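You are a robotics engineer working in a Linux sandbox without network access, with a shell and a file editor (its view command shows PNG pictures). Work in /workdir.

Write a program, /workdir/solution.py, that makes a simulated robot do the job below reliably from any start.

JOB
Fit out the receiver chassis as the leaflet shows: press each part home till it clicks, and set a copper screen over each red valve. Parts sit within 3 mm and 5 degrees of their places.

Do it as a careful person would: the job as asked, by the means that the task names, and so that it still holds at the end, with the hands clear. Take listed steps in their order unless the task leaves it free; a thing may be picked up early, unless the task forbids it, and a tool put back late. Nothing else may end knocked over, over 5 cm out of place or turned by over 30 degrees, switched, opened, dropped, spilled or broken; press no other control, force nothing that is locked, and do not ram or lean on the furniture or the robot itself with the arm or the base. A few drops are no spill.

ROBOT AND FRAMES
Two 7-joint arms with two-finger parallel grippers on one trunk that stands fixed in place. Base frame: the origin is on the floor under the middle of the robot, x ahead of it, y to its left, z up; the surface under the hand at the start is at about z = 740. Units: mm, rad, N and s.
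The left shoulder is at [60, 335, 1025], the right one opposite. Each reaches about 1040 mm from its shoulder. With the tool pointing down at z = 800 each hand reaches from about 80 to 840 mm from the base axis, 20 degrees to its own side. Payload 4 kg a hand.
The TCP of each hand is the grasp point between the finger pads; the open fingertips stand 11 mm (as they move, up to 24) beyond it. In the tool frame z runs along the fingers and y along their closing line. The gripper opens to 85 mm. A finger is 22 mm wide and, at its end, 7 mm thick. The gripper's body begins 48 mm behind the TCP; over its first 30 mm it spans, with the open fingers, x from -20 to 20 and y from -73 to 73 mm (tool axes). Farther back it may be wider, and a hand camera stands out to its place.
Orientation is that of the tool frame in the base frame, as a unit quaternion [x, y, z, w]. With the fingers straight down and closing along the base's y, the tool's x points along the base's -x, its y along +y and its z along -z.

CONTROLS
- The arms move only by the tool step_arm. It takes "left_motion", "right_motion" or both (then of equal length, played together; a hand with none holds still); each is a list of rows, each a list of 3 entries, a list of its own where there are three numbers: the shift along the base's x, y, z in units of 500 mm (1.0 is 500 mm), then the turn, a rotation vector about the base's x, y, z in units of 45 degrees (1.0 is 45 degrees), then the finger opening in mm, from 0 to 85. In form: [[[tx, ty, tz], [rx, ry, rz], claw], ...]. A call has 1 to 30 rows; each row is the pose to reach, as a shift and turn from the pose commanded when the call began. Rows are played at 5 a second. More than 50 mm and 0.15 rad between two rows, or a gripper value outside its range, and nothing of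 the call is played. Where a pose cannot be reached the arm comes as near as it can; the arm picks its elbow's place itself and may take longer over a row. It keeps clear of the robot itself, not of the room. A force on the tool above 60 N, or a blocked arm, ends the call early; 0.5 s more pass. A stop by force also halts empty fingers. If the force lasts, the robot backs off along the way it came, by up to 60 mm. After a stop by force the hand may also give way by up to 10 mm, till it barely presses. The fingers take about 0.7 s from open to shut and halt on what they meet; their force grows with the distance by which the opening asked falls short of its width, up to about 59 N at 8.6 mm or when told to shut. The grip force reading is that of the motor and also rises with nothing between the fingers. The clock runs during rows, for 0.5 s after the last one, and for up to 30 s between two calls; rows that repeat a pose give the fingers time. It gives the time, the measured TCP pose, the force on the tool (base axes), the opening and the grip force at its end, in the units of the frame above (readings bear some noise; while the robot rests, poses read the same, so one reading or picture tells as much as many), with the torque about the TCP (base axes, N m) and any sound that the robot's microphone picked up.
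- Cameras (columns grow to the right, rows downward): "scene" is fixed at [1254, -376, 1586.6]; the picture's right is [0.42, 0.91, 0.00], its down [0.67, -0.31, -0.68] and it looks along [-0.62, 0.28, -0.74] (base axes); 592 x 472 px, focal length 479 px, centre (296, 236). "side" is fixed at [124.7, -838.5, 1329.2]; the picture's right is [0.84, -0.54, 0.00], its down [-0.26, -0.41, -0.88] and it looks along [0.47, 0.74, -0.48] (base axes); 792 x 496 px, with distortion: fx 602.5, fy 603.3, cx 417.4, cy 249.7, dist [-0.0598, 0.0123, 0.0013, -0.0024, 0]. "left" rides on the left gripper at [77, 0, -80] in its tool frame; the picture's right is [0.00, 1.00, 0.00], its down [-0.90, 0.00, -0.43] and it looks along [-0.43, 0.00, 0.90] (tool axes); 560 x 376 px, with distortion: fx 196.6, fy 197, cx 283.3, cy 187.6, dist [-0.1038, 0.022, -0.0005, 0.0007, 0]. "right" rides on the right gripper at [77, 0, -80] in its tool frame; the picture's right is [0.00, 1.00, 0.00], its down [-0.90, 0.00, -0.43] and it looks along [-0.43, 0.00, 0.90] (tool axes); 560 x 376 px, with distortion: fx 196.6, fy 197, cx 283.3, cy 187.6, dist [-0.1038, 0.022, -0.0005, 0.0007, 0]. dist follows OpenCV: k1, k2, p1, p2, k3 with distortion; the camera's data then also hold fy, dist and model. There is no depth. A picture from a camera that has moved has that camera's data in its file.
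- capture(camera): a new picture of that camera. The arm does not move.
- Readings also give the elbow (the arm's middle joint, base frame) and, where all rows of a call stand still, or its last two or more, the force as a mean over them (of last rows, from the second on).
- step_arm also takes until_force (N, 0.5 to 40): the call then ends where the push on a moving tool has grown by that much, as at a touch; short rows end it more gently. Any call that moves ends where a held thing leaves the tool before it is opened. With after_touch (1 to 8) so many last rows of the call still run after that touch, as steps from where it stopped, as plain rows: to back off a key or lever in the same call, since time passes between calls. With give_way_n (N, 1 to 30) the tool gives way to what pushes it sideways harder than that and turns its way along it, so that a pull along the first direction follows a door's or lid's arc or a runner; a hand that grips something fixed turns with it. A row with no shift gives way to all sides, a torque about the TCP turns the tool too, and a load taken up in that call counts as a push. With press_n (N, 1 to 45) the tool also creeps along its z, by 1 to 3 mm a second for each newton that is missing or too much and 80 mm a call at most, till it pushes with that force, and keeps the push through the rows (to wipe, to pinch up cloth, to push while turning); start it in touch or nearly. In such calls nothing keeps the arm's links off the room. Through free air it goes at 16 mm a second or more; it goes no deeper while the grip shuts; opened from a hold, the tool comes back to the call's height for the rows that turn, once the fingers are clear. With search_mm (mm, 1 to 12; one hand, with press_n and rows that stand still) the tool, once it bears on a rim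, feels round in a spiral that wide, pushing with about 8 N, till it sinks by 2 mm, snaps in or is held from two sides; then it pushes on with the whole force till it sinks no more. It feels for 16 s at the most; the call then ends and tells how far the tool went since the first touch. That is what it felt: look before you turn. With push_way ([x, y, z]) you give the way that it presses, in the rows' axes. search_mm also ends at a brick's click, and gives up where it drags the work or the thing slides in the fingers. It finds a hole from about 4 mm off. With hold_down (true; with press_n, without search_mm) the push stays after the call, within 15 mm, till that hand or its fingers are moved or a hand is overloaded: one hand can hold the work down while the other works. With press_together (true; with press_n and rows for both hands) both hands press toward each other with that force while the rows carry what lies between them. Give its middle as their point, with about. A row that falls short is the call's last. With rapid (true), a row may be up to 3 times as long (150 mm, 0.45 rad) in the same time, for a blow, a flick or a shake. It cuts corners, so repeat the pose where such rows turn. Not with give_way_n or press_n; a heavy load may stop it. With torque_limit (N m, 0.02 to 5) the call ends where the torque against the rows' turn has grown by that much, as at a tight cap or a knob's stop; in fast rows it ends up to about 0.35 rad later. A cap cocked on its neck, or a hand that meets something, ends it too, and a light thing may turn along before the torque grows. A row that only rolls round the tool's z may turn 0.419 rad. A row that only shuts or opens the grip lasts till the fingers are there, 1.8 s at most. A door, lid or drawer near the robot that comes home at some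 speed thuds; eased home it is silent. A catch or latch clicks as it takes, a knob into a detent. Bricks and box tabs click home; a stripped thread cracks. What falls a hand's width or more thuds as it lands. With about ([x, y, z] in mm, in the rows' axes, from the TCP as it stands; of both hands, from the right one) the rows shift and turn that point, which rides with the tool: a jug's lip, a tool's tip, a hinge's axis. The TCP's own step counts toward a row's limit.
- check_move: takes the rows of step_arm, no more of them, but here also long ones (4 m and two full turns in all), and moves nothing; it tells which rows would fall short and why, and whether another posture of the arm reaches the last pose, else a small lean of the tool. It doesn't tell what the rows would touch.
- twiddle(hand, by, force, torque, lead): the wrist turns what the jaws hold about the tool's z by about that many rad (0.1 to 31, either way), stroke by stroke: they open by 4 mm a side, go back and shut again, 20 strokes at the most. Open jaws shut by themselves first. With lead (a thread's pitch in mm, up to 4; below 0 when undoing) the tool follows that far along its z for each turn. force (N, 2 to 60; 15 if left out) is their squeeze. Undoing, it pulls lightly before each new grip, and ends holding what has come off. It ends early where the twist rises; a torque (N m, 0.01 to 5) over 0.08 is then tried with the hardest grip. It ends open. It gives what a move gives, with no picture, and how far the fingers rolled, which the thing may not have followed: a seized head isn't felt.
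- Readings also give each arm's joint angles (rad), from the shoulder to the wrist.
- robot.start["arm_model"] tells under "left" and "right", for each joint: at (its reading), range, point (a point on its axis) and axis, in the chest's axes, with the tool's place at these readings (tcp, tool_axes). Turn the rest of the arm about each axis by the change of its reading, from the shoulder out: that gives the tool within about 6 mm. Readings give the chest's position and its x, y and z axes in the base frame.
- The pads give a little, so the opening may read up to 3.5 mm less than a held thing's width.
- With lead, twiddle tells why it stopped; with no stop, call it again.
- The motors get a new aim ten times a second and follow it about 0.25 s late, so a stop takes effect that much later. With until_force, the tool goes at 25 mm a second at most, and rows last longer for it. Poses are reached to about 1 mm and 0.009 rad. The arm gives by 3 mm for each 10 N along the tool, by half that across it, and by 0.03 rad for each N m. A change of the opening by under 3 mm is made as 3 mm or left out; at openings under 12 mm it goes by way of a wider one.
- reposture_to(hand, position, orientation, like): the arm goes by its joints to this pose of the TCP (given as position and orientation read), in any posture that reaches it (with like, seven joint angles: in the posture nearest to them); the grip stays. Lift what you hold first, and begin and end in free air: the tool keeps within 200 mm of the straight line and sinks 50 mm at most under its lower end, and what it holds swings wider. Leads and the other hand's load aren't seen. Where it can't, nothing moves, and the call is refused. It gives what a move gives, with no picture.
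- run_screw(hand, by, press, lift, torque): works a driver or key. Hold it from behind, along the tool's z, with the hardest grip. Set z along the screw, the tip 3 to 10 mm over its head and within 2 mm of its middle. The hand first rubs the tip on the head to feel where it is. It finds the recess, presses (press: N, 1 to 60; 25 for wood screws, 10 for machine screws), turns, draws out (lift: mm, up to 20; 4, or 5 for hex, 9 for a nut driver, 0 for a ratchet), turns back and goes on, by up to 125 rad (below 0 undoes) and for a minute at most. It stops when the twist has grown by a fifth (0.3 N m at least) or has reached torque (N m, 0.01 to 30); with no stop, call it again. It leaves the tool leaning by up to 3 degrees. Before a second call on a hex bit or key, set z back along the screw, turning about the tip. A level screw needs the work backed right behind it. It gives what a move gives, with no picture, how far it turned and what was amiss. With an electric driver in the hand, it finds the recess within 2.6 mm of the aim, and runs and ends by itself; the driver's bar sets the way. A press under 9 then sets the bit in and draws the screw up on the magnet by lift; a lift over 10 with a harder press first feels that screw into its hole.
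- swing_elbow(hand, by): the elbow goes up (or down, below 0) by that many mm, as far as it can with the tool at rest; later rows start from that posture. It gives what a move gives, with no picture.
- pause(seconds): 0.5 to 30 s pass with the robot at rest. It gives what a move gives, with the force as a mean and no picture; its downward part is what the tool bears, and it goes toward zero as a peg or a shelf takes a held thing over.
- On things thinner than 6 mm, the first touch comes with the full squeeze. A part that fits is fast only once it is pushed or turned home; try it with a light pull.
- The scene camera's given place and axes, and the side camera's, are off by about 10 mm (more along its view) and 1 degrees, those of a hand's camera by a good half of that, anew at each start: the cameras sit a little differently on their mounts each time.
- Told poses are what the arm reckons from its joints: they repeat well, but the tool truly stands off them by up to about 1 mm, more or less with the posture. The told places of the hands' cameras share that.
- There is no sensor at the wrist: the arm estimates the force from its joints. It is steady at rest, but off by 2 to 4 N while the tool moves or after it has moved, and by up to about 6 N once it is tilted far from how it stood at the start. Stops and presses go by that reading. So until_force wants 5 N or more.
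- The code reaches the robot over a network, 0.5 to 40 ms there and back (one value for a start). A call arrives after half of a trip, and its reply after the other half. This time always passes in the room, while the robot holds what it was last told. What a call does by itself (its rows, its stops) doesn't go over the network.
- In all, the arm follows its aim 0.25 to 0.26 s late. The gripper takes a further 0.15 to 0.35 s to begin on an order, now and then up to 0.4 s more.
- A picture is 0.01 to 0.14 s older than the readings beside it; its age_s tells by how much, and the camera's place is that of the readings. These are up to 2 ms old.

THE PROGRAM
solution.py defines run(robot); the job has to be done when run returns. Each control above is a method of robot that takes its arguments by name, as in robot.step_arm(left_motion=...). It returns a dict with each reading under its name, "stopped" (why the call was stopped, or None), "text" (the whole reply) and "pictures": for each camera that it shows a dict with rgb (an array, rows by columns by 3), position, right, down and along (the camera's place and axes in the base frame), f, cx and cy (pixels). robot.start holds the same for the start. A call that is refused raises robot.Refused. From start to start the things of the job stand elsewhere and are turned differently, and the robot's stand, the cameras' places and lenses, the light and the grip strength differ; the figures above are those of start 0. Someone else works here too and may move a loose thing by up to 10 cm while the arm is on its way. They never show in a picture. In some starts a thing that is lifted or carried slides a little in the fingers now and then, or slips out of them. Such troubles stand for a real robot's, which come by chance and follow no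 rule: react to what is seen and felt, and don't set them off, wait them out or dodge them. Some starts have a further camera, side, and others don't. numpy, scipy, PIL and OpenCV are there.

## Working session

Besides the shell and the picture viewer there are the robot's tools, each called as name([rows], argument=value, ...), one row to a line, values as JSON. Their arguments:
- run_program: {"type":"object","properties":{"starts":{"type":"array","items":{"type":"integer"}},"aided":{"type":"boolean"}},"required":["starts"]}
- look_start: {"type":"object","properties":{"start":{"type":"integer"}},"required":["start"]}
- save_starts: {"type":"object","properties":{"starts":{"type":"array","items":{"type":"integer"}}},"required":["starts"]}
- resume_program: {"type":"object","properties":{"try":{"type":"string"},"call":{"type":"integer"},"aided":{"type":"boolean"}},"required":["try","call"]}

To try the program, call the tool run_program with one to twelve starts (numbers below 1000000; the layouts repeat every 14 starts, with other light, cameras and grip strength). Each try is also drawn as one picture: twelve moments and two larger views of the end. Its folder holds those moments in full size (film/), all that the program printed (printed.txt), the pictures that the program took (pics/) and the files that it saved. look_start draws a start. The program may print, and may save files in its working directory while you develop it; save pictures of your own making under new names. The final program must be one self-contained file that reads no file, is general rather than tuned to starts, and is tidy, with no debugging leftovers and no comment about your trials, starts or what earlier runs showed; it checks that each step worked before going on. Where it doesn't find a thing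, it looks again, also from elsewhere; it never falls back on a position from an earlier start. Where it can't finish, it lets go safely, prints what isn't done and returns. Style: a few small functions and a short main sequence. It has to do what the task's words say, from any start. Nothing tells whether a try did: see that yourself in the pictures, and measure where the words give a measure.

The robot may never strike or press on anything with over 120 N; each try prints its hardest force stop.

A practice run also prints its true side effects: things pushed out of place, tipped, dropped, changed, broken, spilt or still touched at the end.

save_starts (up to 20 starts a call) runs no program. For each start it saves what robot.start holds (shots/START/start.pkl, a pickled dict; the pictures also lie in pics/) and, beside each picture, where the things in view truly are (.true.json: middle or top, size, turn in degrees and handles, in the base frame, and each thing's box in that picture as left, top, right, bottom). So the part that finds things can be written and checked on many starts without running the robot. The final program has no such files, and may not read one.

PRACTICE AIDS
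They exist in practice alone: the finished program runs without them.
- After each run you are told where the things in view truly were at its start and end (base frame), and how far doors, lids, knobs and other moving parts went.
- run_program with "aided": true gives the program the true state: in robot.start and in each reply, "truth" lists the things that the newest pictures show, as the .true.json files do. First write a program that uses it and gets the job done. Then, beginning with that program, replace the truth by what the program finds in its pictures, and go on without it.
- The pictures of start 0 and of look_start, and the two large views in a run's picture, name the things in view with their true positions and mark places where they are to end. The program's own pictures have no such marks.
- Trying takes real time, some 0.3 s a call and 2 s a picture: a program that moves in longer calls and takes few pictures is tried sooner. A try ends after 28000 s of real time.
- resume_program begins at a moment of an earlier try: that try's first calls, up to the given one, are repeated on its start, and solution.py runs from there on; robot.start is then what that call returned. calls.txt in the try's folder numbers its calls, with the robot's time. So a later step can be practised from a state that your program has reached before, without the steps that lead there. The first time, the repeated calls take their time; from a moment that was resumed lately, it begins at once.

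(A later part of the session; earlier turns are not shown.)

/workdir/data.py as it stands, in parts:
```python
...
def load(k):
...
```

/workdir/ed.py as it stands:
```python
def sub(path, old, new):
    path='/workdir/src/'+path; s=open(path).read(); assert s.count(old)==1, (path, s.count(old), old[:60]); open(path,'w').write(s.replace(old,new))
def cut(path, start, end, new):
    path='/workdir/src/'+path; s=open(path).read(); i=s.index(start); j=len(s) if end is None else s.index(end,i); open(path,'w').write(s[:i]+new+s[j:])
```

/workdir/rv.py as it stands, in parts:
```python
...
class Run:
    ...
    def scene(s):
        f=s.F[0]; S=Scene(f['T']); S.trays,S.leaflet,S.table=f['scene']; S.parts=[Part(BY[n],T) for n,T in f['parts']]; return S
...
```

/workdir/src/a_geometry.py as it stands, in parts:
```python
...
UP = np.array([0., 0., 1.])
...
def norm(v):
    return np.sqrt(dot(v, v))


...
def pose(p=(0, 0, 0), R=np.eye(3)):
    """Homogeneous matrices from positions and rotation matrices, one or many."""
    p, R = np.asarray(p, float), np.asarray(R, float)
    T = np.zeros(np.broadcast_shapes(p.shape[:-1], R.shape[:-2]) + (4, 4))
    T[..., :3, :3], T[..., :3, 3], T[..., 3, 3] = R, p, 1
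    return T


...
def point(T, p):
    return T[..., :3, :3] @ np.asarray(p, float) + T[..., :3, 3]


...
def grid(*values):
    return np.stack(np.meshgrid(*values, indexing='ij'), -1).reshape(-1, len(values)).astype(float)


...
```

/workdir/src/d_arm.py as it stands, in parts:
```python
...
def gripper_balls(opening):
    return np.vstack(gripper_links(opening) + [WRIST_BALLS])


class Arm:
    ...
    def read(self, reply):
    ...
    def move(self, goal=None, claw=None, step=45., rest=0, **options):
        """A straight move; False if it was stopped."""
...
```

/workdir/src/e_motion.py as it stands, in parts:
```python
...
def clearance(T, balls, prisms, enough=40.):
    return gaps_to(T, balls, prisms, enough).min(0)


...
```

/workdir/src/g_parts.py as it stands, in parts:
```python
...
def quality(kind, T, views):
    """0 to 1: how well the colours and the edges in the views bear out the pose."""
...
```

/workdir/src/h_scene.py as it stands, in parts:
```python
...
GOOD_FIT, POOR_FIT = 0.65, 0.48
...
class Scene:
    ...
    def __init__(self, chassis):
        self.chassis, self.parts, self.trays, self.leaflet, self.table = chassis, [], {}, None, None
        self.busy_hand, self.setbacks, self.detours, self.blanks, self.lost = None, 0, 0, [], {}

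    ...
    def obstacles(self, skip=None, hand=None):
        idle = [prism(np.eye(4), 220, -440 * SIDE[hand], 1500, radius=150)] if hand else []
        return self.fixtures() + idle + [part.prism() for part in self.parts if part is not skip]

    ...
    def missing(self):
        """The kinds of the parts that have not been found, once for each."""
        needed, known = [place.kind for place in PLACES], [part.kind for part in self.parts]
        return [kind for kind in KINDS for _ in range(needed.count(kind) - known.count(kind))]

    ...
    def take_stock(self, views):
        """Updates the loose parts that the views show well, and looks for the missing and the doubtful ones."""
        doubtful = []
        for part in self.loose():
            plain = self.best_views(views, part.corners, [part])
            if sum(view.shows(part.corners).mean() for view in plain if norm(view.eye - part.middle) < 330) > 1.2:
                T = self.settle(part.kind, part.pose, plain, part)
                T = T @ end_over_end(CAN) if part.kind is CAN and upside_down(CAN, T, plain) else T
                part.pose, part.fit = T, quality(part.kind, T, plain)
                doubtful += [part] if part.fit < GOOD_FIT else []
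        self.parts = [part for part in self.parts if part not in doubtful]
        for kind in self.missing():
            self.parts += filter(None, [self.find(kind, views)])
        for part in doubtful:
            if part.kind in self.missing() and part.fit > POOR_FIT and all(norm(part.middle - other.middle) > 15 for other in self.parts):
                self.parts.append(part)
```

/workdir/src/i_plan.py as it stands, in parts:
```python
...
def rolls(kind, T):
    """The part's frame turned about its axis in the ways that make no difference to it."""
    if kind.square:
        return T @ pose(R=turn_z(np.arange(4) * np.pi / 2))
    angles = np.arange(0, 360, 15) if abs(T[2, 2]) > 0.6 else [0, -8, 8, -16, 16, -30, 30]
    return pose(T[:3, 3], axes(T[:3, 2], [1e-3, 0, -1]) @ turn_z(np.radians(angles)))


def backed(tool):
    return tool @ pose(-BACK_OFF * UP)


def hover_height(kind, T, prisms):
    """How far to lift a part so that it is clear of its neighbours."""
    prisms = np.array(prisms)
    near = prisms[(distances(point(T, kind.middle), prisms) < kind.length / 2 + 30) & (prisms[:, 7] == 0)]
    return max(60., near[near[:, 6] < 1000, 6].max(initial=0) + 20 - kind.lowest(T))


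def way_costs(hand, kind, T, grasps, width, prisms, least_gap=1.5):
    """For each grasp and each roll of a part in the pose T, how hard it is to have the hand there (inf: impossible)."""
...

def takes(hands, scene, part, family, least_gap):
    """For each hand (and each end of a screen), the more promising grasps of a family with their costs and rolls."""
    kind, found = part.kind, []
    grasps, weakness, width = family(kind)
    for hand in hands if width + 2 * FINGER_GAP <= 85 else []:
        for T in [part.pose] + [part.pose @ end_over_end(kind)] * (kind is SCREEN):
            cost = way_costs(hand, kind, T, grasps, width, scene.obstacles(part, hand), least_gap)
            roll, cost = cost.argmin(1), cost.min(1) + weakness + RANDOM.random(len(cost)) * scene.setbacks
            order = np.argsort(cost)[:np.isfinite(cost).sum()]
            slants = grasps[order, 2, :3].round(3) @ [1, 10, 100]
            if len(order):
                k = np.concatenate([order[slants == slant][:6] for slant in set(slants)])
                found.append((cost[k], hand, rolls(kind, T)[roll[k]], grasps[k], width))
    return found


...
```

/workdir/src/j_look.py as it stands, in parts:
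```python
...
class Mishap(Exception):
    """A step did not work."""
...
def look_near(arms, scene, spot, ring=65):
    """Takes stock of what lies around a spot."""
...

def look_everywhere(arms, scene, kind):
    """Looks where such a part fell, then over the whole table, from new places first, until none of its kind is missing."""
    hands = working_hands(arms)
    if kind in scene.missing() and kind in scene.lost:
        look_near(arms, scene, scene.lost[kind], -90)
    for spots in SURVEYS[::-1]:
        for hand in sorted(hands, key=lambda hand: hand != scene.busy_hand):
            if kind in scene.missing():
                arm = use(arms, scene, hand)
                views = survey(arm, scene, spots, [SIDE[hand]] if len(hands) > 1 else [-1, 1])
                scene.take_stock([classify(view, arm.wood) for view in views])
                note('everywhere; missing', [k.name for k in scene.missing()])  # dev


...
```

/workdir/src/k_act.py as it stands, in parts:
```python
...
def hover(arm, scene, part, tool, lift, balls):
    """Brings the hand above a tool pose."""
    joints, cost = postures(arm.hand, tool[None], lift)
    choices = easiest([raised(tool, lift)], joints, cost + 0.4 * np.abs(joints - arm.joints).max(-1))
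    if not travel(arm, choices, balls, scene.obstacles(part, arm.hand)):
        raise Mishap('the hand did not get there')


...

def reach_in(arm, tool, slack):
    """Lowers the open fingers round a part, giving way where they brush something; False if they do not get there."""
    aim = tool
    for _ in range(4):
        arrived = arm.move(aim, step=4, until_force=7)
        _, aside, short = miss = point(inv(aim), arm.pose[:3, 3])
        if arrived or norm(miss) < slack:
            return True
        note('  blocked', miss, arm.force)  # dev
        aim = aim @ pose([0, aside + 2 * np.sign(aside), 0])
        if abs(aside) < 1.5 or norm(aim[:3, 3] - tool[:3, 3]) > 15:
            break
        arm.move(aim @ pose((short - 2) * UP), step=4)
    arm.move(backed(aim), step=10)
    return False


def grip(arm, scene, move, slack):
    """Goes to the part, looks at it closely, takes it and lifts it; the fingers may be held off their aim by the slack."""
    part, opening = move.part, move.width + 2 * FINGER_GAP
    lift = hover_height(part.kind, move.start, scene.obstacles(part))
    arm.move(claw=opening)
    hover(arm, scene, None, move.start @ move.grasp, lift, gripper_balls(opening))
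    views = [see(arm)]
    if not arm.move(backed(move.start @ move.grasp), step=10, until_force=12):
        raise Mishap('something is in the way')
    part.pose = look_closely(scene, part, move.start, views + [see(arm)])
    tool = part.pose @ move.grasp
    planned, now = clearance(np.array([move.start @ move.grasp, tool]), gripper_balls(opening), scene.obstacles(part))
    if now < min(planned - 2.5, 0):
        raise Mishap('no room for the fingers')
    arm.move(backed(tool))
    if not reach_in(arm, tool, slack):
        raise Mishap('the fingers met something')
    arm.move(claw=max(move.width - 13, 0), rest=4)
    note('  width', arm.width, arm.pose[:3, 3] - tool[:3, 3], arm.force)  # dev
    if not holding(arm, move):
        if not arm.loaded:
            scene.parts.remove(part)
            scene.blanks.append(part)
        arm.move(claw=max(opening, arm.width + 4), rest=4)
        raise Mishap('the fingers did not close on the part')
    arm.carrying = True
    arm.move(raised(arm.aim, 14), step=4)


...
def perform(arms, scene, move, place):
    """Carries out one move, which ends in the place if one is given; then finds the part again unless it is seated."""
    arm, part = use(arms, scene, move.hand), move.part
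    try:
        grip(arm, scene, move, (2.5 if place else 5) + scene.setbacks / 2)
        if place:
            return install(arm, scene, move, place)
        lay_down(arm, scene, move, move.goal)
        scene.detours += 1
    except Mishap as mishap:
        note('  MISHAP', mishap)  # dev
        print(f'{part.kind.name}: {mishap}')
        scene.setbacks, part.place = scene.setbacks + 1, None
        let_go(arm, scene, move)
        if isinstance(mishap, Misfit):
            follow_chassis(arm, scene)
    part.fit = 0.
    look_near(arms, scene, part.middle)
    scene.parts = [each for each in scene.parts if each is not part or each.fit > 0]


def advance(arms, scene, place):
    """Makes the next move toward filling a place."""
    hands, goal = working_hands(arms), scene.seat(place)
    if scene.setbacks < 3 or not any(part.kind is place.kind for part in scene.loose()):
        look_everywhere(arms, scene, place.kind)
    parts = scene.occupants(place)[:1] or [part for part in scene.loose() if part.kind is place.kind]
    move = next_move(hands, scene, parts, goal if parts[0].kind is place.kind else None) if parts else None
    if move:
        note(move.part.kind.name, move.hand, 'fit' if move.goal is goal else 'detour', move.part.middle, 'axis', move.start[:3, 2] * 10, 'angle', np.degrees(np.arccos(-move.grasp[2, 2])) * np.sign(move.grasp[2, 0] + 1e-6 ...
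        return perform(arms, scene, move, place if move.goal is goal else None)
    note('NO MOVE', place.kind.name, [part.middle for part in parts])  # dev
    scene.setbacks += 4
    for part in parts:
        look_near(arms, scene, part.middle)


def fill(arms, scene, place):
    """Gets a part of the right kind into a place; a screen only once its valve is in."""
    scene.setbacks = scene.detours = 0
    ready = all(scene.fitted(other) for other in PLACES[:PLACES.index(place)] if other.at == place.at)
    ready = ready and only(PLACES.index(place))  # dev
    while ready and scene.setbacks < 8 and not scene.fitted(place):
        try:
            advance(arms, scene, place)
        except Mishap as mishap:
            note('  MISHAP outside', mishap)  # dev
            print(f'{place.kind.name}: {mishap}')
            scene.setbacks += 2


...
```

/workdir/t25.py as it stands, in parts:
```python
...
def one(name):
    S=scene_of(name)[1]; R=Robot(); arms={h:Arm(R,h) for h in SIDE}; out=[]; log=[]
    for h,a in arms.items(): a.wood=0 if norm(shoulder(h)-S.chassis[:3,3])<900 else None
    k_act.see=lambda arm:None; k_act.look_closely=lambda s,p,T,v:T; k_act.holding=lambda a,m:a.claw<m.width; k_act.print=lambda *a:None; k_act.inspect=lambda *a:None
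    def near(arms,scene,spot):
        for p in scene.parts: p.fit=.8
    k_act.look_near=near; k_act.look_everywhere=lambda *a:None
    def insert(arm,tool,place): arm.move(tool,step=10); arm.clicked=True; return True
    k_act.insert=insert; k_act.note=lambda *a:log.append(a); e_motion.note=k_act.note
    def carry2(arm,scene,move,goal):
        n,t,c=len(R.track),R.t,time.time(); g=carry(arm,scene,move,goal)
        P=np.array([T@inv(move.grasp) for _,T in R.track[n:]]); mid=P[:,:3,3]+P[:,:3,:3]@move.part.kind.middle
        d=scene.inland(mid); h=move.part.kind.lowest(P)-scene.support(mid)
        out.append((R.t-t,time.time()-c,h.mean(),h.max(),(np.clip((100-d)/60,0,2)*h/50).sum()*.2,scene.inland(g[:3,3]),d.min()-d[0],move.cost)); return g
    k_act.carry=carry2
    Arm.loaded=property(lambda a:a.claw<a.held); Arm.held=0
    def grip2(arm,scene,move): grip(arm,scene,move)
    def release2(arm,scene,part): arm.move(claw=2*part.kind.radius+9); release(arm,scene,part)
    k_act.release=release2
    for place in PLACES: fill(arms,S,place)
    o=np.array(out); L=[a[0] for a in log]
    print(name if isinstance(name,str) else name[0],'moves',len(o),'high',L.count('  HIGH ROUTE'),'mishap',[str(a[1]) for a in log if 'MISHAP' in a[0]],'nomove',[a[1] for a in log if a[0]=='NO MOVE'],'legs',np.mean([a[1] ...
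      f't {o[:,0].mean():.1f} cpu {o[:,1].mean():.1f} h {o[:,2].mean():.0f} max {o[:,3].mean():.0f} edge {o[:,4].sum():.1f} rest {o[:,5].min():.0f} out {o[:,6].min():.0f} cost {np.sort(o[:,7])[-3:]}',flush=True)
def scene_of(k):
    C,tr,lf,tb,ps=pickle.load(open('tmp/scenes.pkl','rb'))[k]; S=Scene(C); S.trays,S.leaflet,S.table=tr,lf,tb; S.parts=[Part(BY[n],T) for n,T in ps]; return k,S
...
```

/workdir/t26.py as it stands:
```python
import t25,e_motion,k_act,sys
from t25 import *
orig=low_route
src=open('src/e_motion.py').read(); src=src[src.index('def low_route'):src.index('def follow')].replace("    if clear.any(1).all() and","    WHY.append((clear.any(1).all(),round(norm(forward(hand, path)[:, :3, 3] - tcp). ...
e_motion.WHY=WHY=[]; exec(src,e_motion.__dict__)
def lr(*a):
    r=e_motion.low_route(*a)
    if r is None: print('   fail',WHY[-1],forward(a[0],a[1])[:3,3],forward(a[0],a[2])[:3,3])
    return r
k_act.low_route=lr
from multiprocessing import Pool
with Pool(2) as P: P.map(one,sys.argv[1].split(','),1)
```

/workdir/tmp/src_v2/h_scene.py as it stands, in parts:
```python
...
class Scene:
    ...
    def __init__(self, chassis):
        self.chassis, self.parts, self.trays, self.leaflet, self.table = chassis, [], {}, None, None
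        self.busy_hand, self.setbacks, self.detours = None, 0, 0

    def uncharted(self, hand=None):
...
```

```bash
cd /workdir && cut -c1-190 runs/023_start135/log.txt | grep -v " bear \|chassis\| seat \|  down\|skim" | head -220; ls -la runs/023_start13*/ runs/022_start133 tmp/*.pkl | head -70
```

```text
98#49 calibrated 11 0.29 [  2.2  13.6  -0.1  -1.1   1.5   8.8  -0.4  -0.3   0.8  -0.4  -0.4  -2.2   2.3   0.9  -0.2   0.2  -0.4 -10.7  -2.8   1.1   0.3  -1.3  -0.    0.4  -1.4   0.6   0.1   
98#49 explored [641.2 -50.4 784. ] -0.03 [1, -1] True missing [] [9.2 7.9 7.9 7.6 8.2 7.4 8.6 8.8 7.8 6.  5.8 6.9 6.7 8.7 8.6 9.  7.6 7.8]
98#49 small knob left fit [490.5 215.3 759.1] axis [ 0.  0. 10.] angle 0.00 [ 2.5  0.  29.1] 1.32
136#54   close [-0.   0.1 -0.1] 0.00 q 0.95 0.96 | true [ 0.5  0.6 -0. ] tilt 0
142#57   width 27.5 [ 0.1 -0.5 -0.2] [0.2 1.  2. ]
149#62   TEST DROP 0.74 [578.7  50.7 847.1] [ -1.7 -47.1   2.5]
152#64   MISHAP test drop
161#72   near: small knob [583.   42.1 795. ] [  0.  -0. -10.] 0.59 | true [1.  0.9 3. ] tilt 90
161#72   looked 3 missing []
161#72 small knob right fit [ 866.8 -468.8  751.1] axis [ 0. -0. 10.] angle -30.00 [-4.5  0.  30.8] 2.48
187#80   close [ 0.9 -1.  -0.1] 0.00 q 0.87 0.88 | true [-0.7  0.8 -0.1] tilt 0
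193#83   width 28.1 [ 0.2  0.6 -0.1] [ 1.4 -0.7  1.9]
215#101 small knob left detour [583.   42.1 795. ] axis [  0.  -0. -10.] angle -120.00 [-15.8   0.   -4.5] 4.46
240#111   close [ 0.3 -2.2 -0. ] 0.00 q 0.49 0.48 | true [0.7 3.1 3. ] tilt 90
245#114   width 31.1 [0.6 0.1 0.4] [-0.2  1.5  5. ]
247#115   MISHAP the fingers did not close on the part
256#125   near: small knob [583.5  42.4 798. ] [4.  9.2 0. ] 0.56 | true [1.5 0.6 0. ] tilt 90
256#125   looked 3 missing []
256#125 small knob left fit [583.5  42.4 798. ] axis [4.  9.2 0. ] angle -30.00 [-14.5   0.   25.8] 10.06
276#130   close [0.6 0.1 0. ] 2.38 q 0.60 0.51 | true [0.9 0.5 0. ] tilt 90
282#133   width 26.8 [ 0.5 -0.  -0.1] [-0.6  1.   2.8]
289#138   TEST DROP 0.59 [539.  -14.8 850.3] [  4.1 -13.2   0. ]
292#140   MISHAP test drop
300#148   near: small knob [504.4   5.4 754. ] [ 8.9 -4.5 -0. ] 0.58 | true [-0.4 -1.4  0. ] tilt 90
300#148   looked 3 missing []
300#148 large knob left detour [447.6  22.9 751. ] axis [ 0.  0. 10.] angle 0.00 [ 7.5  0.  27.6] 1.86
315#153   close [0.7 0.3 0. ] 0.00 q 0.95 0.90 | true [ 0.7 -0.2  0. ] tilt 0
321#156   width 41.2 [-0.3 -0.2 -0.2] [-0.3  1.1  2.4]
325#159   TEST DROP 0.06 [473.1  22.  803.6] [38.3  8.8 21.5]
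328#161   MISHAP test drop
337#171   near: large knob [477.7  34.7 751. ] [-0.  0. 10.] 0.93 | true [ 0.3  0.3 -0. ] tilt 0
337#171   near: small knob [516.6 -26.5 754.7] [-2.  -9.6 -2.2] 0.70 | true [ 0.4  1.5 -3.7] tilt 180
337#171   looked 3 missing []
337#171 large knob left detour [477.7  34.7 751. ] axis [-0.  0. 10.] angle 0.00 [ 2.5  0.  27.6] 1.66
348#176   close [-0.2  0.8 -0. ] 0.00 q 0.94 0.96 | true [ 0.5 -0.5 -0. ] tilt 0
354#179   width 41.6 [ 0.3  0.  -0.3] [-1.   1.   1.8]
382#201   near: large knob [591.2 309.2 759. ] [-0.  0. 10.] 0.87 | true [ 0.8  0.8 -0. ] tilt 0
382#201   near: square can [639.3 274.7 781.4] [ 0. -0. 10.] 0.59 | true [-0.3  1.3  0.6] tilt 0
382#201   near: clear valve [709.9 223.1 763.5] [-3.7  9.3  0. ] 0.63 | true [ 1.1 -0.1  0.5] tilt 90
382#201   looked 3 missing []
382#201 lamp right detour [462.6 -66.3 748. ] axis [ 0.9 10.   0. ] angle -90.00 [-22.1   0.   19. ] 3.07
416#211   close [0.6 0.4 0. ] 0.42 q 0.78 0.77 
422#214   width 16.0 [-0.1 -0.6 -0. ] [0.2 0.5 2. ]
429#218   TEST DROP 0.47 [ 603.2 -155.6  840.5] [  4.2 -16.2   0.1]
432#220   MISHAP test drop
441#228   near: lamp [ 608.4 -169.6  792. ] [-5.8  8.1  0. ] 0.79 
441#228   looked 3 missing []
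441#228 small knob right fit [516.  -28.5 754. ] axis [-2.1 -9.8 -0. ] angle -30.00 [-14.5   0.   25.8] 13.47
463#236   close [-0.6 -0.1  0. ] 0.54 q 0.51 0.82 | true [ 1.6  3.6 -3. ] tilt 180
467#238   blocked [  0.5  -0.8 -10.4] [ 1.9 -1.4  2. ]
468#239   MISHAP the fingers met something
491#253   near: capacitor [ 465.7 -118.   755. ] [-5.8 -8.1 -0. ] 0.90 | true [0.3 0.  0. ] tilt 90
491#253   near: small knob [520.3 -24.8 754.9] [ 9.1  1.8 -3.7] 0.66 | true [-3.3 -0.2 -3.9] tilt 180
491#253   looked 3 missing []
491#253 small knob right detour [520.3 -24.8 754.9] axis [ 9.1  1.8 -3.7] angle -105.00 [-18.2   0.   -3.7] 5.13
522#258   close [ 1.2  0.2 -0.8] 21.55 q 0.64 0.79 | true [-4.5 -0.4 -3. ] tilt 180
528#261   width 27.2 [-0.5  0.5  0.4] [ 0.7 -1.6  1.4]
557#278   near: small knob [549.6  51.8 795. ] [ -0.  -0. -10.] 0.71 | true [ 1.4  0.2 -0. ] tilt 180
557#278   looked 3 missing []
557#278 small knob left detour [549.6  51.8 795. ] axis [ -0.  -0. -10.] angle 120.00 [-15.8   0.   -4.5] 5.77
592#290   close [-0.7 -0.4 -0.1] 0.00 q 0.79 0.75 | true [2.1 0.6 0.1] tilt 180
598#293   width 28.1 [-0.2  0.5 -0.2] [-1.7  1.3  1.4]
632#315   near: small knob [563.1 428.5 754. ] [-6.2 -7.8 -0. ] 0.88 | true [-0.1  0.5  0. ] tilt 90
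632#315   near: square can [639.6 273.9 781.3] [-0. -0. 10.] 0.65 | true [-0.6  2.1  0.7] tilt 0
632#315   looked 3 missing []
632#315 small knob left fit [563.1 428.5 754. ] axis [-6.2 -7.8 -0. ] angle 45.00 [-14.5   0.   24.5] 3.90
652#321   close [-0.3 -0.8 -0.1] 0.21 q 0.81 0.78 | true [0.2 1.3 0.1] tilt 90
658#324   width 27.5 [-0.1  0.3  0.1] [-1.1  0.9 -0.7]
686#348 lamp right detour [ 607.2 -170.2  792. ] axis [-5.7  8.2  0. ] angle 90.00 [-22.1   0.   19. ] 6.73
711#356   close [ 0.9 -0.1 -0. ] 0.16 q 0.83 0.71 
717#359   width 16.0 [ 0.1  0.1 -0.2] [ 0.8 -0.7  0.1]
721#362   TEST DROP 0.25 [ 608.6 -203.5  839.3] [  3.8 -29.1   0. ]
724#364   MISHAP test drop
731#372   near: lamp [ 588.2 -179.   792. ] [ 6.1 -7.9  0. ] 0.83 
731#372   looked 3 missing []
731#372 lamp right detour [ 588.2 -179.   792. ] axis [ 6.1 -7.9  0. ] angle -60.00 [-21.3   0.   21.3] 9.29
744#377   close [ 0.3 -0.3  0. ] 0.72 q 0.85 0.84 
748#379   blocked [ -0.1   0.  -11.4] [ 2.5 -0.2  2.9]
750#380   MISHAP the fingers met something
758#388   near: lamp [ 588.4 -179.   792. ] [ 6. -8.  0.] 0.79 
758#388   near: square can [ 630.1 -368.8  781.3] [ 0. -0. 10.] 0.63 | true [-0.1  1.8  0.7] tilt 0
758#388   looked 3 missing []
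758#388 lamp right detour [ 588.4 -179.   792. ] axis [ 6. -8.  0.] angle -60.00 [-21.3   0.   21.3] 8.97
783#393   close [ 0.5 -0.7 -0. ] 0.34 q 0.84 0.79 
787#395   blocked [  0.1   0.3 -11.3] [4.2 1.  2.8]
788#396   MISHAP the fingers met something
796#404   near: lamp [ 588.7 -179.   792. ] [ 5.9 -8.   0. ] 0.76 
796#404   near: square can [ 631.1 -368.7  781.3] [-0. -0. 10.] 0.59 | true [-1.1  1.7  0.7] tilt 0
796#404   looked 3 missing []
796#404 lamp right detour [ 588.7 -179.   792. ] axis [ 5.9 -8.   0. ] angle 60.00 [-21.3   0.   21.3] 9.75
828#409   close [-0.8  1.  -0. ] 2.56 q 0.70 0.66 
832#411   blocked [ -0.2   0.2 -11.1] [ 3.3 -0.4  2.7]
833#412   MISHAP the fingers met something
842#421   near: lamp [ 588.7 -178.   792. ] [ 6.1 -7.9 -0. ] 0.75 
842#421   near: square can [552.2  65.4 823.7] [ 6.7  5.2 -5.2] 0.75 | true [ 86.8 210.6 -41.7] tilt 0
842#421   near: fuse [ 585.8 -363.7  757. ] [-2.1 -9.8  0. ] 0.66 
842#421   looked 3 missing []
842#421 lamp right detour [ 588.7 -178.   792. ] axis [ 6.1 -7.9 -0. ] angle -60.00 [-21.3   0.   21.3] 9.55
880#426   close [-0.4 -1.4  0. ] 0.87 q 0.83 0.75 
884#428   blocked [  0.6   0.6 -11.2] [ 1.8 -0.7  1.9]
885#429   MISHAP the fingers met something
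894#437   near: lamp [ 588.5 -179.1  792. ] [ 6.1 -8.   0. ] 0.80 
894#437   looked 3 missing []
894#437 lamp right detour [ 588.5 -179.1  792. ] axis [ 6.1 -8.   0. ] angle 60.00 [-21.3   0.   21.3] 10.15
905#442   close [-0.6  0.9 -0. ] 0.14 q 0.72 0.69 
909#444   blocked [ -0.2   0.  -11.4] [ 2.4 -0.2  3.2]
911#445   MISHAP the fingers met something
920#454   near: lamp [ 588.  -177.2  792. ] [ 6.3 -7.8 -0. ] 0.78 
920#454   looked 3 missing []
920#454 lamp right detour [ 588.  -177.2  792. ] axis [ 6.3 -7.8 -0. ] angle -60.00 [-21.3   0.   21.3] 8.81
937#459   close [ 0.4 -2.3  0. ] 1.62 q 0.85 0.73 
941#461   blocked [  0.5   0.2 -11.2] [2.8 0.4 4. ]
942#462   MISHAP the fingers met something
951#470   near: lamp [ 588.4 -178.6  792. ] [ 6. -8.  0.] 0.79 
951#470   looked 3 missing []
951#470 lamp right detour [ 588.4 -178.6  792. ] axis [ 6. -8.  0.] angle -60.00 [-21.3   0.   21.3] 9.93
961#475   close [ 0.2 -0.9 -0. ] 0.97 q 0.82 0.79 
965#477   blocked [  0.5   0.  -11. ] [ 3.7 -0.6  3.1]
966#478   MISHAP the fingers met something
974#486   near: lamp [ 588.3 -178.8  792. ] [ 6. -8.  0.] 0.82 
974#486   looked 3 missing []
974#486 lamp right detour [ 588.3 -178.8  792. ] axis [ 6. -8.  0.] angle -60.00 [-21.3   0.   21.3] 8.88
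984#491   close [ 0.1 -0.6  0. ] 0.31 q 0.84 0.84 
988#493   blocked [  0.4   0.5 -11.2] [3.2 0.9 2.4]
990#494   MISHAP the fingers met something
998#502   near: lamp [ 588.4 -179.   792. ] [ 5.9 -8.   0. ] 0.77 
998#502   looked 3 missing []
998#502 lamp right detour [ 588.4 -179.   792. ] axis [ 5.9 -8.   0. ] angle 60.00 [-21.3   0.   21.3] 9.14
1010#507   close [-0.6  0.6 -0. ] 1.96 q 0.68 0.68 
1014#509   blocked [ -0.3  -0.1 -11.1] [2.2 2.2 1.5]
1016#510   MISHAP the fingers met something
1025#519   near: lamp [ 588.1 -178.5  792. ] [ 6.2 -7.8  0. ] 0.82 
1025#519   looked 3 missing []
1025#519 lamp right detour [ 588.1 -178.5  792. ] axis [ 6.2 -7.8  0. ] angle 60.00 [-21.3   0.   21.3] 9.78
1035#524   close [-0.4  0.3 -0. ] 0.13 q 0.79 0.74 
1039#526   blocked [ -0.3   0.3 -11. ] [2.  0.8 3.7]
1040#527   MISHAP the fingers met something
1049#536   near: lamp [ 587.9 -179.   792. ] [ 6.3 -7.7  0. ] 0.76 
1049#536   looked 3 missing []
1049#536 lamp right detour [ 587.9 -179.   792. ] axis [ 6.3 -7.7  0. ] angle 90.00 [-22.1   0.   21.5] 9.24
1058#541   close [0.5 0.4 0. ] 0.37 q 0.81 0.76 
1064#544   width 2.3 [1.7 1.4 8.1] [1.4 1.8 8.4]
1067#545   MISHAP the fingers did not close on the part
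1074#553   near: lamp [ 585.2 -181.7  792. ] [ 6.4 -7.7  0. ] 0.65 
1074#553   looked 3 missing []
1074#553 lamp right detour [ 585.2 -181.7  792. ] axis [ 6.4 -7.7  0. ] angle 90.00 [-20.6   0.   16.8] 9.61
1091#559   close [ 0.5 -0.3 -0. ] 0.46 q 0.55 0.50 
1098#562   width 32.8 [-0.4 -0.3  2. ] [ 1.  -3.1  4.7]
1126#582   near: lamp [ 620.1 -306.3  756. ] [-10.   -0.6   0. ] 0.74 
1126#582   near: capacitor [ 464.8 -118.6  755. ] [-5.6 -8.3  0. ] 0.68 | true [1.2 0.6 0. ] tilt 90
1126#582   near: clear valve [ 773.4 -360.6  755.6] [2.8 9.6 0. ] 0.57 | true [-3.4  2.6  7.4] tilt 90
1126#582   looked 3 missing []
1126#582 lamp right fit [ 620.1 -306.3  756. ] axis [-10.   -0.6   0. ] angle -60.00 [-21.3   0.   26.3] 6.04
1158#587   close [ 0.4 -1.   0. ] 1.82 q 0.82 0.69 
1164#590   width 15.7 [0.2 0.3 0.3] [-0.4 -1.1  2.3]
1216#624 done ['large knob', 'fuse', 'capacitor', 'capacitor', 'square can', 'square can', 'blue coil', 'green coil', 'red valve', 'red valve', 'copper screen', 'copper screen', 'gold valve'
-rw-r--r-- 1 agent agent      567 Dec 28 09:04 tmp/cal0.pkl
-rw-r--r-- 1 agent agent      423 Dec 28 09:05 tmp/cal1.pkl
-rw-r--r-- 1 agent agent      712 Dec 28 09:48 tmp/cal_100.pkl
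-rw-r--r-- 1 agent agent      712 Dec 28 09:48 tmp/cal_101.pkl
-rw-r--r-- 1 agent agent      712 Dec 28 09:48 tmp/cal_102.pkl
-rw-r--r-- 1 agent agent      712 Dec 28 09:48 tmp/cal_103.pkl
-rw-r--r-- 1 agent agent      712 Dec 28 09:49 tmp/cal_104.pkl
-rw-r--r-- 1 agent agent      712 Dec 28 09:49 tmp/cal_105.pkl
-rw-r--r-- 1 agent agent      712 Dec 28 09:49 tmp/cal_106.pkl
-rw-r--r-- 1 agent agent      712 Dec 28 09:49 tmp/cal_107.pkl
-rw-r--r-- 1 agent agent      712 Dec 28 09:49 tmp/cal_108.pkl
-rw-r--r-- 1 agent agent      712 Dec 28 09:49 tmp/cal_109.pkl
-rw-r--r-- 1 agent agent      543 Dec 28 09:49 tmp/cal_110.pkl
-rw-r--r-- 1 agent agent      712 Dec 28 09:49 tmp/cal_111.pkl
-rw-r--r-- 1 agent agent 19395751 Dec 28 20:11 tmp/fits.pkl
-rw-r--r-- 1 agent agent 19548739 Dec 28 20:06 tmp/fits_old.pkl
-rw-r--r-- 1 agent agent      474 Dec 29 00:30 tmp/lamp.pkl
-rw-r--r-- 1 agent agent    98207 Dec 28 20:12 tmp/scenes.pkl
-rw-r--r-- 1 agent agent  2165184 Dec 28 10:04 tmp/train.pkl

runs/022_start133:
total 1628
drwxr-xr-x  2 agent agent    4096 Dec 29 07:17 .
drwxr-xr-x 67 agent agent    4096 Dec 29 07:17 ..
-rw-r--r--  1 agent agent   40581 Jan  1  1970 calls.txt
-rw-r--r--  1 agent agent 1366368 Jan  1  1970 film.png
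-rw-r--r--  1 agent agent  197490 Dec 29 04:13 fits.pkl
-rw-r--r--  1 agent agent   40186 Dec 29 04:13 log.txt
-rw-r--r--  1 agent agent     838 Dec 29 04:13 printed.txt
-rw-r--r--  1 agent agent     376 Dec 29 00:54 solution.py

runs/023_start134/:
total 31236
drwxr-xr-x  2 agent agent     4096 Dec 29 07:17 .
drwxr-xr-x 67 agent agent     4096 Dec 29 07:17 ..
-rw-r--r--  1 agent agent     5592 Jan  1  1970 calls.txt
-rw-r--r--  1 agent agent  1452804 Jan  1  1970 film.png
-rw-r--r--  1 agent agent    37692 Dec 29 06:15 fits.pkl
-rw-r--r--  1 agent agent     5893 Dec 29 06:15 log.txt
-rw-r--r--  1 agent agent 30456165 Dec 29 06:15 pics.pkl
-rw-r--r--  1 agent agent      285 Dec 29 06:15 printed.txt
-rw-r--r--  1 agent agent      421 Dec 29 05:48 solution.py

runs/023_start135/:
total 1536
drwxr-xr-x  2 agent agent    4096 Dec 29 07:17 .
drwxr-xr-x 67 agent agent    4096 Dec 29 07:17 ..
-rw-r--r--  1 agent agent   13823 Jan  1  1970 calls.txt
-rw-r--r--  1 agent agent 1409075 Jan  1  1970 film.png
-rw-r--r--  1 agent agent  107500 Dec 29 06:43 fits.pkl
-rw-r--r--  1 agent agent   14637 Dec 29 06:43 log.txt
-rw-r--r--  1 agent agent     739 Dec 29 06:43 printed.txt
-rw-r--r--  1 agent agent     421 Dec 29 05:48 solution.py

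runs/023_start136/:
total 28080
drwxr-xr-x  2 agent agent     4096 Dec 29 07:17 .
drwxr-xr-x 67 agent agent     4096 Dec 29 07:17 ..
-rw-r--r--  1 agent agent     4410 Jan  1  1970 calls.txt
-rw-r--r--  1 agent agent  1399511 Jan  1  1970 film.png
-rw-r--r--  1 agent agent    29384 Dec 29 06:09 fits.pkl
-rw-r--r--  1 agent agent     4979 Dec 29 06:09 log.txt
-rw-r--r--  1 agent agent 27283653 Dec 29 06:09 pics.pkl
-rw-r--r--  1 agent agent      285 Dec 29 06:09 printed.txt
-rw-r--r--  1 agent agent      421 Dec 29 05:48 solution.py
```

View /workdir/runs/023_start135/film.png

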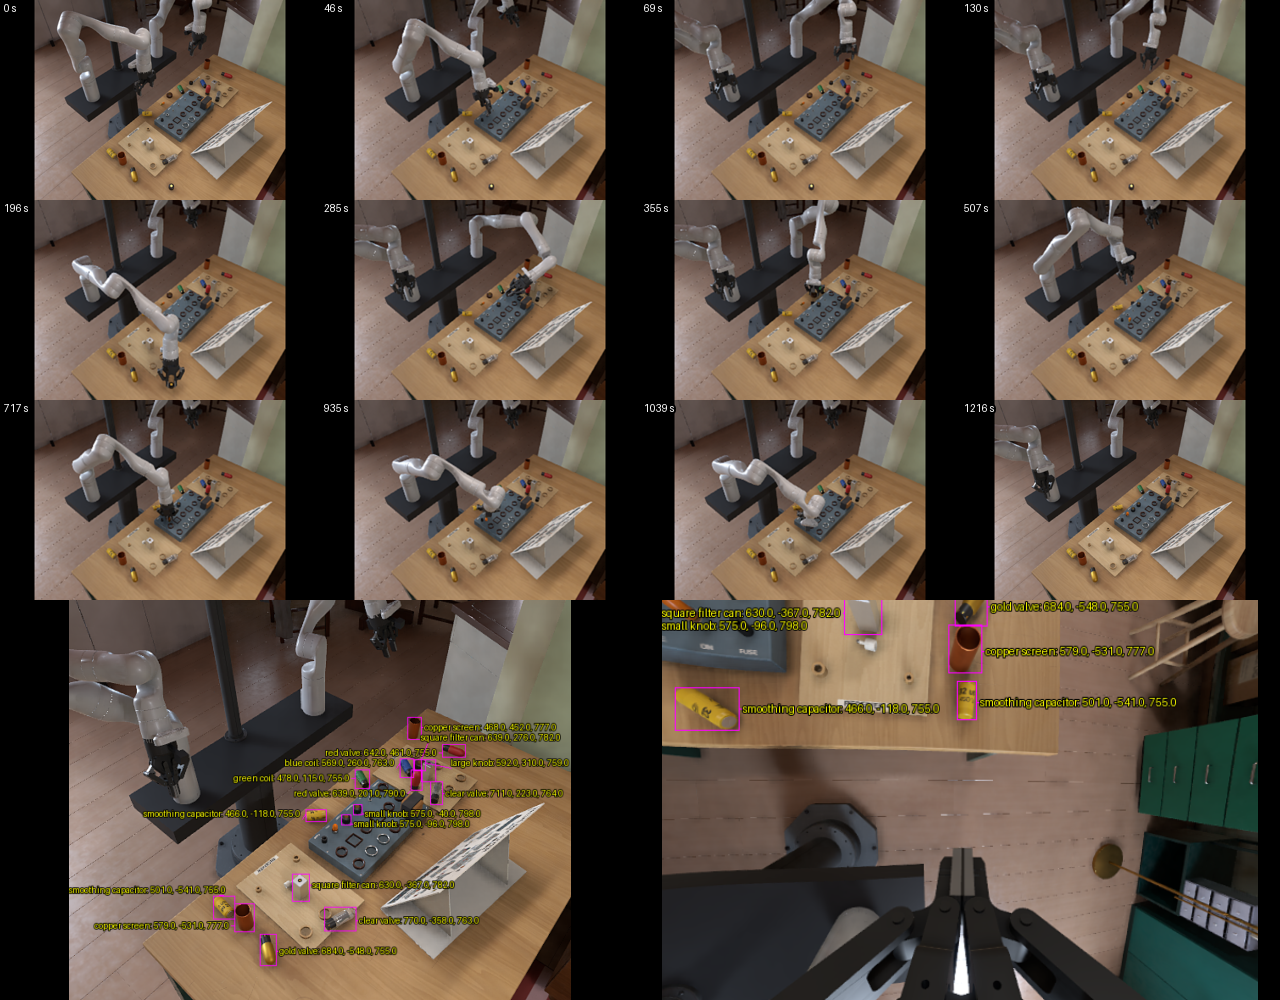

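```bash
cd /workdir && export OMP_NUM_THREADS=1 OPENBLAS_NUM_THREADS=1 && python - <<'E'
from ed import *
# only the part that is being sought is searched afresh
cut('h_scene.py','''                part.pose, part.fit = T, quality(part.kind, T, plain)''','''        self.parts = [part for part in self.parts if part not in doubtful]''','''                needed, part.pose, part.fit = POOR_FIT if part.fit else GOOD_FIT, T, quality(part.kind, T, plain)
                doubtful += [part] if part.fit < needed else []
''')
sub('j_look.py','''def look_everywhere(''','''def find_again(arms, scene, part):
    """Looks afresh for a part whose pose is in doubt, and forgets it if it is not seen."""
    part.fit = 0.
    look_near(arms, scene, part.middle)
    scene.parts = [each for each in scene.parts if each is not part or each.fit > 0]


def look_everywhere(''')
cut('k_act.py','''    part.fit = 0.
    look_near(arms, scene, part.middle)''','''

def advance(''','''    find_again(arms, scene, part)
''')
sub('k_act.py','''    for part in parts:
        look_near(arms, scene, part.middle)
''','''    for part in parts:
        find_again(arms, scene, part)
''')
# snags
sub('h_scene.py','''        self.busy_hand, self.setbacks, self.detours, self.blanks, self.lost = None, 0, 0, [], {}''','''        self.busy_hand, self.setbacks, self.detours = None, 0, 0
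        self.snags, self.blanks, self.lost = [], [], {}  # blocked grasps, empty grips, and where parts fell''')
sub('i_plan.py','''def takes(hands''','''def snag_costs(snags, tools):
    """A grasp like one in which the fingers met something is dear, and after two such it is ruled out."""
    count = sum((norm(point(tools, 20 * UP) - point(snag, 20 * UP)) < 15) & (np.abs(tools[..., :3, 1] @ snag[:3, 1]) > 0.9) for snag in snags)
    return np.where(count < 2, 2. * count, np.inf)


def takes(hands''')
sub('i_plan.py','''            cost = way_costs(hand, kind, T, grasps, width, scene.obstacles(part, hand), least_gap)
''','''            cost = way_costs(hand, kind, T, grasps, width, scene.obstacles(part, hand), least_gap)
            cost += snag_costs(scene.snags, rolls(kind, T) @ grasps[:, None])
''')
sub('k_act.py','''    scene.setbacks = scene.detours = 0
''','''    scene.setbacks, scene.detours, scene.snags = 0, 0, []
''')
cut('k_act.py','''    tool = part.pose @ move.grasp
    planned, now''','''    arm.move(claw=max(move.width - 13, 0), rest=4)''','''    tool, room = roomiest(part.pose @ move.grasp, balls, prisms)
    if room < min(clearance(move.start @ move.grasp, balls, prisms) - 2.5, 0):
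        raise Mishap('no room for the fingers')
    arm.move(backed(tool))
    if not reach_in(arm, tool, slack):
        scene.snags.append(tool)
        raise Mishap('the fingers met something')
''')
sub('k_act.py','''    lift = hover_height(part.kind, move.start, scene.obstacles(part))
    arm.move(claw=opening)
    hover(arm, scene, None, move.start @ move.grasp, lift, gripper_balls(opening))
''','''    balls, prisms = gripper_balls(opening), scene.obstacles(part)
    arm.move(claw=opening)
    hover(arm, scene, None, move.start @ move.grasp, hover_height(part.kind, move.start, prisms), balls)
''')
sub('k_act.py','''def reach_in(''','''def roomiest(tool, balls, prisms):
    """The tool pose, shifted along the closing line where a finger would be in a tight spot, and the room that it has."""
    shifts = grid([0], np.linspace(-4, 4, 9), [0])
    room = clearance(tool @ pose(shifts), balls, prisms, 1.5)
    best = (room - 0.3 * norm(shifts)).argmax()
    return tool @ pose(shifts[best]), room[best]


def reach_in(''')
E
sed -n 20,60p src/a_geometry.py; sed -n 55,105p src/k_act.py
```

```text
def unit(v):
    return v / (norm(v)[..., None] + 1e-12)


def pose(p=(0, 0, 0), R=np.eye(3)):
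    """Homogeneous matrices from positions and rotation matrices, one or many."""
    p, R = np.asarray(p, float), np.asarray(R, float)
    T = np.zeros(np.broadcast_shapes(p.shape[:-1], R.shape[:-2]) + (4, 4))
    T[..., :3, :3], T[..., :3, 3], T[..., 3, 3] = R, p, 1
    return T


def turn(vector):
    vector = np.asarray(vector, float)
    return Rotation.from_rotvec(vector.reshape(-1, 3)).as_matrix().reshape(vector.shape + (3,))


def turn_y(angle):
    return turn(np.multiply.outer(angle, [0, 1, 0]))


def turn_z(angle):
    return turn(np.multiply.outer(angle, UP))


def axes(z, x):
    """Rotation with the given z axis and its x axis as near to x as can be."""
    z = unit(np.asarray(z, float))
    y = unit(np.cross(z, x))
    return np.stack([np.cross(y, z), y, np.broadcast_to(z, y.shape)], -1)


def inv(T):
    return np.linalg.inv(T)


def apply(T, points):
    return np.asarray(points) @ np.swapaxes(T[..., :3, :3], -1, -2) + T[..., None, :3, 3]


def point(T, p):
    return arm.loaded and move.width - 3 < arm.width < move.width + 2.5


def roomiest(tool, balls, prisms):
    """The tool pose, shifted along the closing line where a finger would be in a tight spot, and the room that it has."""
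    shifts = grid([0], np.linspace(-4, 4, 9), [0])
    room = clearance(tool @ pose(shifts), balls, prisms, 1.5)
    best = (room - 0.3 * norm(shifts)).argmax()
    return tool @ pose(shifts[best]), room[best]


def reach_in(arm, tool, slack):
    """Lowers the open fingers round a part, giving way where they brush something; False if they do not get there."""
    aim = tool
    for _ in range(4):
        arrived = arm.move(aim, step=4, until_force=7)
        _, aside, short = miss = point(inv(aim), arm.pose[:3, 3])
        if arrived or norm(miss) < slack:
            return True
        note('  blocked', miss, arm.force)  # dev
        aim = aim @ pose([0, aside + 2 * np.sign(aside), 0])
        if abs(aside) < 1.5 or norm(aim[:3, 3] - tool[:3, 3]) > 15:
            break
        arm.move(aim @ pose((short - 2) * UP), step=4)
    arm.move(backed(aim), step=10)
    return False


def grip(arm, scene, move, slack):
    """Goes to the part, looks at it closely, takes it and lifts it; the fingers may be held off their aim by the slack."""
    part, opening = move.part, move.width + 2 * FINGER_GAP
    balls, prisms = gripper_balls(opening), scene.obstacles(part)
    arm.move(claw=opening)
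    hover(arm, scene, None, move.start @ move.grasp, hover_height(part.kind, move.start, prisms), balls)
    views = [see(arm)]
    if not arm.move(backed(move.start @ move.grasp), step=10, until_force=12):
        raise Mishap('something is in the way')
    part.pose = look_closely(scene, part, move.start, views + [see(arm)])
    tool, room = roomiest(part.pose @ move.grasp, balls, prisms)
    if room < min(clearance(move.start @ move.grasp, balls, prisms) - 2.5, 0):
        raise Mishap('no room for the fingers')
    arm.move(backed(tool))
    if not reach_in(arm, tool, slack):
        scene.snags.append(tool)
        raise Mishap('the fingers met something')
    arm.move(claw=max(move.width - 13, 0), rest=4)
    note('  width', arm.width, arm.pose[:3, 3] - tool[:3, 3], arm.force)  # dev
    if not holding(arm, move):
        if not arm.loaded:
            scene.parts.remove(part)
            scene.blanks.append(part)
```

```bash
cd /workdir && export OMP_NUM_THREADS=1 OPENBLAS_NUM_THREADS=1 && python - <<'E'
from ed import *
sub('k_act.py','''    scene.setbacks += 4
''','''    scene.setbacks, scene.snags = scene.setbacks + (1 if scene.snags else 4), []
''')
sub('k_act.py','scene.setbacks < 8 and','scene.setbacks < 12 and')
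s=open('t25.py').read()
s=s.replace("k_act.look_near=near;","j_look.look_near=near;")
open('t25.py','w').write(s)
import pickle; print(list(pickle.load(open('tmp/scenes.pkl','rb'))))
E
tail -c 600 t26.py; head -c 600 rv.py
```

```text
['100', '101', '102', '103', '104', '105', '106', '107', '108', '109', '110', '111', '112', '113', '115', '116', '117', '118', '119', '120', '121', '122', '123', '125']
f clear.any(1).all() and","    WHY.append((clear.any(1).all(),round(norm(forward(hand, path)[:, :3, 3] - tcp).max(),1),np.abs(np.diff(path, axis=0)).max().round(2),joint_room(path).min().round(2),int(np.minimum(path-JOINT_LOW,JOINT_HIGH-path).min(0).argmin())+1))\n    if clear.any(1).all() and")
e_motion.WHY=WHY=[]; exec(src,e_motion.__dict__)
def lr(*a):
    r=e_motion.low_route(*a)
    if r is None: print('   fail',WHY[-1],forward(a[0],a[1])[:3,3],forward(a[0],a[2])[:3,3])
    return r
k_act.low_route=lr
from multiprocessing import Pool
with Pool(2) as P: P.map(one,sys.argv[1].split(','),1)
import sys; sys.path.insert(0,'/workdir/src')
from k_act import *
import pickle,glob
from view import sheet
np.set_printoptions(suppress=True,precision=1,linewidth=200)
BY={k.name:k for k in KINDS}
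def stream(p):
    out=[]
    with open(p,'rb') as f:
        while True:
            try: out.append(pickle.load(f))
            except Exception: return out
class Run:
    def __init__(s,name):
        s.dir=glob.glob(f'/workdir/runs/{name}')[0]; s.F=stream(s.dir+'/fits.pkl'); s.P=stream(s.dir+'/pics.pkl')
    def view(s,rec,cl=True):
        n,T,tool,op,hand,wood=rec; v=View(s.P[n][0]); v.pose,v.
```

```bash
cd /workdir && export OMP_NUM_THREADS=1 OPENBLAS_NUM_THREADS=1 && time timeout 560 python t25.py 100,110,104,109 2>&1 | tail -20
```

```text
100 moves 18 high 0 mishap [] nomove ['small knob', 'small knob', 'small knob', 'capacitor', 'capacitor', 'capacitor'] legs 5.7 t 9.4 cpu 0.6 h 55 max 90 edge 1.2 rest 157 out -186 cost [5.2 6.4 6.7]
110 moves 23 high 0 mishap [] nomove [] legs 5.4 t 10.0 cpu 0.6 h 57 max 86 edge 0.9 rest 110 out -154 cost [5.7 6.7 8.2]
104 moves 19 high 1 mishap [] nomove ['lamp', 'lamp', 'lamp'] legs 5.4 t 8.6 cpu 0.7 h 57 max 90 edge 3.0 rest 157 out -123 cost [3.2 3.5 3.9]
109 moves 23 high 1 mishap [] nomove [] legs 6.0 t 9.8 cpu 0.6 h 59 max 94 edge 1.7 rest 129 out -202 cost [5.  5.5 6.4]
real	1m42.022s
user	3m8.055s
sys	0m1.215s
```

```bash
cd /workdir && export OMP_NUM_THREADS=1 OPENBLAS_NUM_THREADS=1 && python - <<'E'
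from t25 import *
for k in ('100','104'):
    S=scene_of(k)[1]; print(k,[x.name for x in S.missing()],point(inv(S.chassis),np.array([60,335,1025.])))
    for p in S.parts:
        if p.kind in (SMALL_KNOB,CAPACITOR,LAMP): print('  ',p.kind.name,p.middle,p.pose[:3,2]*10)
E
```

```text
100 ['capacitor', 'small knob'] [-582.4  385.   241. ]
   capacitor [ 691.5 -383.9  763. ] [ 2.8  9.6 -0. ]
   small knob [ 760.9 -285.2  759. ] [-0.  0. 10.]
   lamp [ 638.5 -533.2  748. ] [10.  -0.1 -0. ]
104 ['lamp'] [-581.4  285.2  241. ]
   capacitor [ 483.3 -335.5  763. ] [-5.9  8.1  0. ]
   capacitor [ 612.3 -211.7  762.9] [-6.7 -7.4 -0. ]
   small knob [484.3  17.6 751.1] [ 0.  0. 10.]
   small knob [ 596.4 -452.4  751. ] [ 0.  0. 10.]
```

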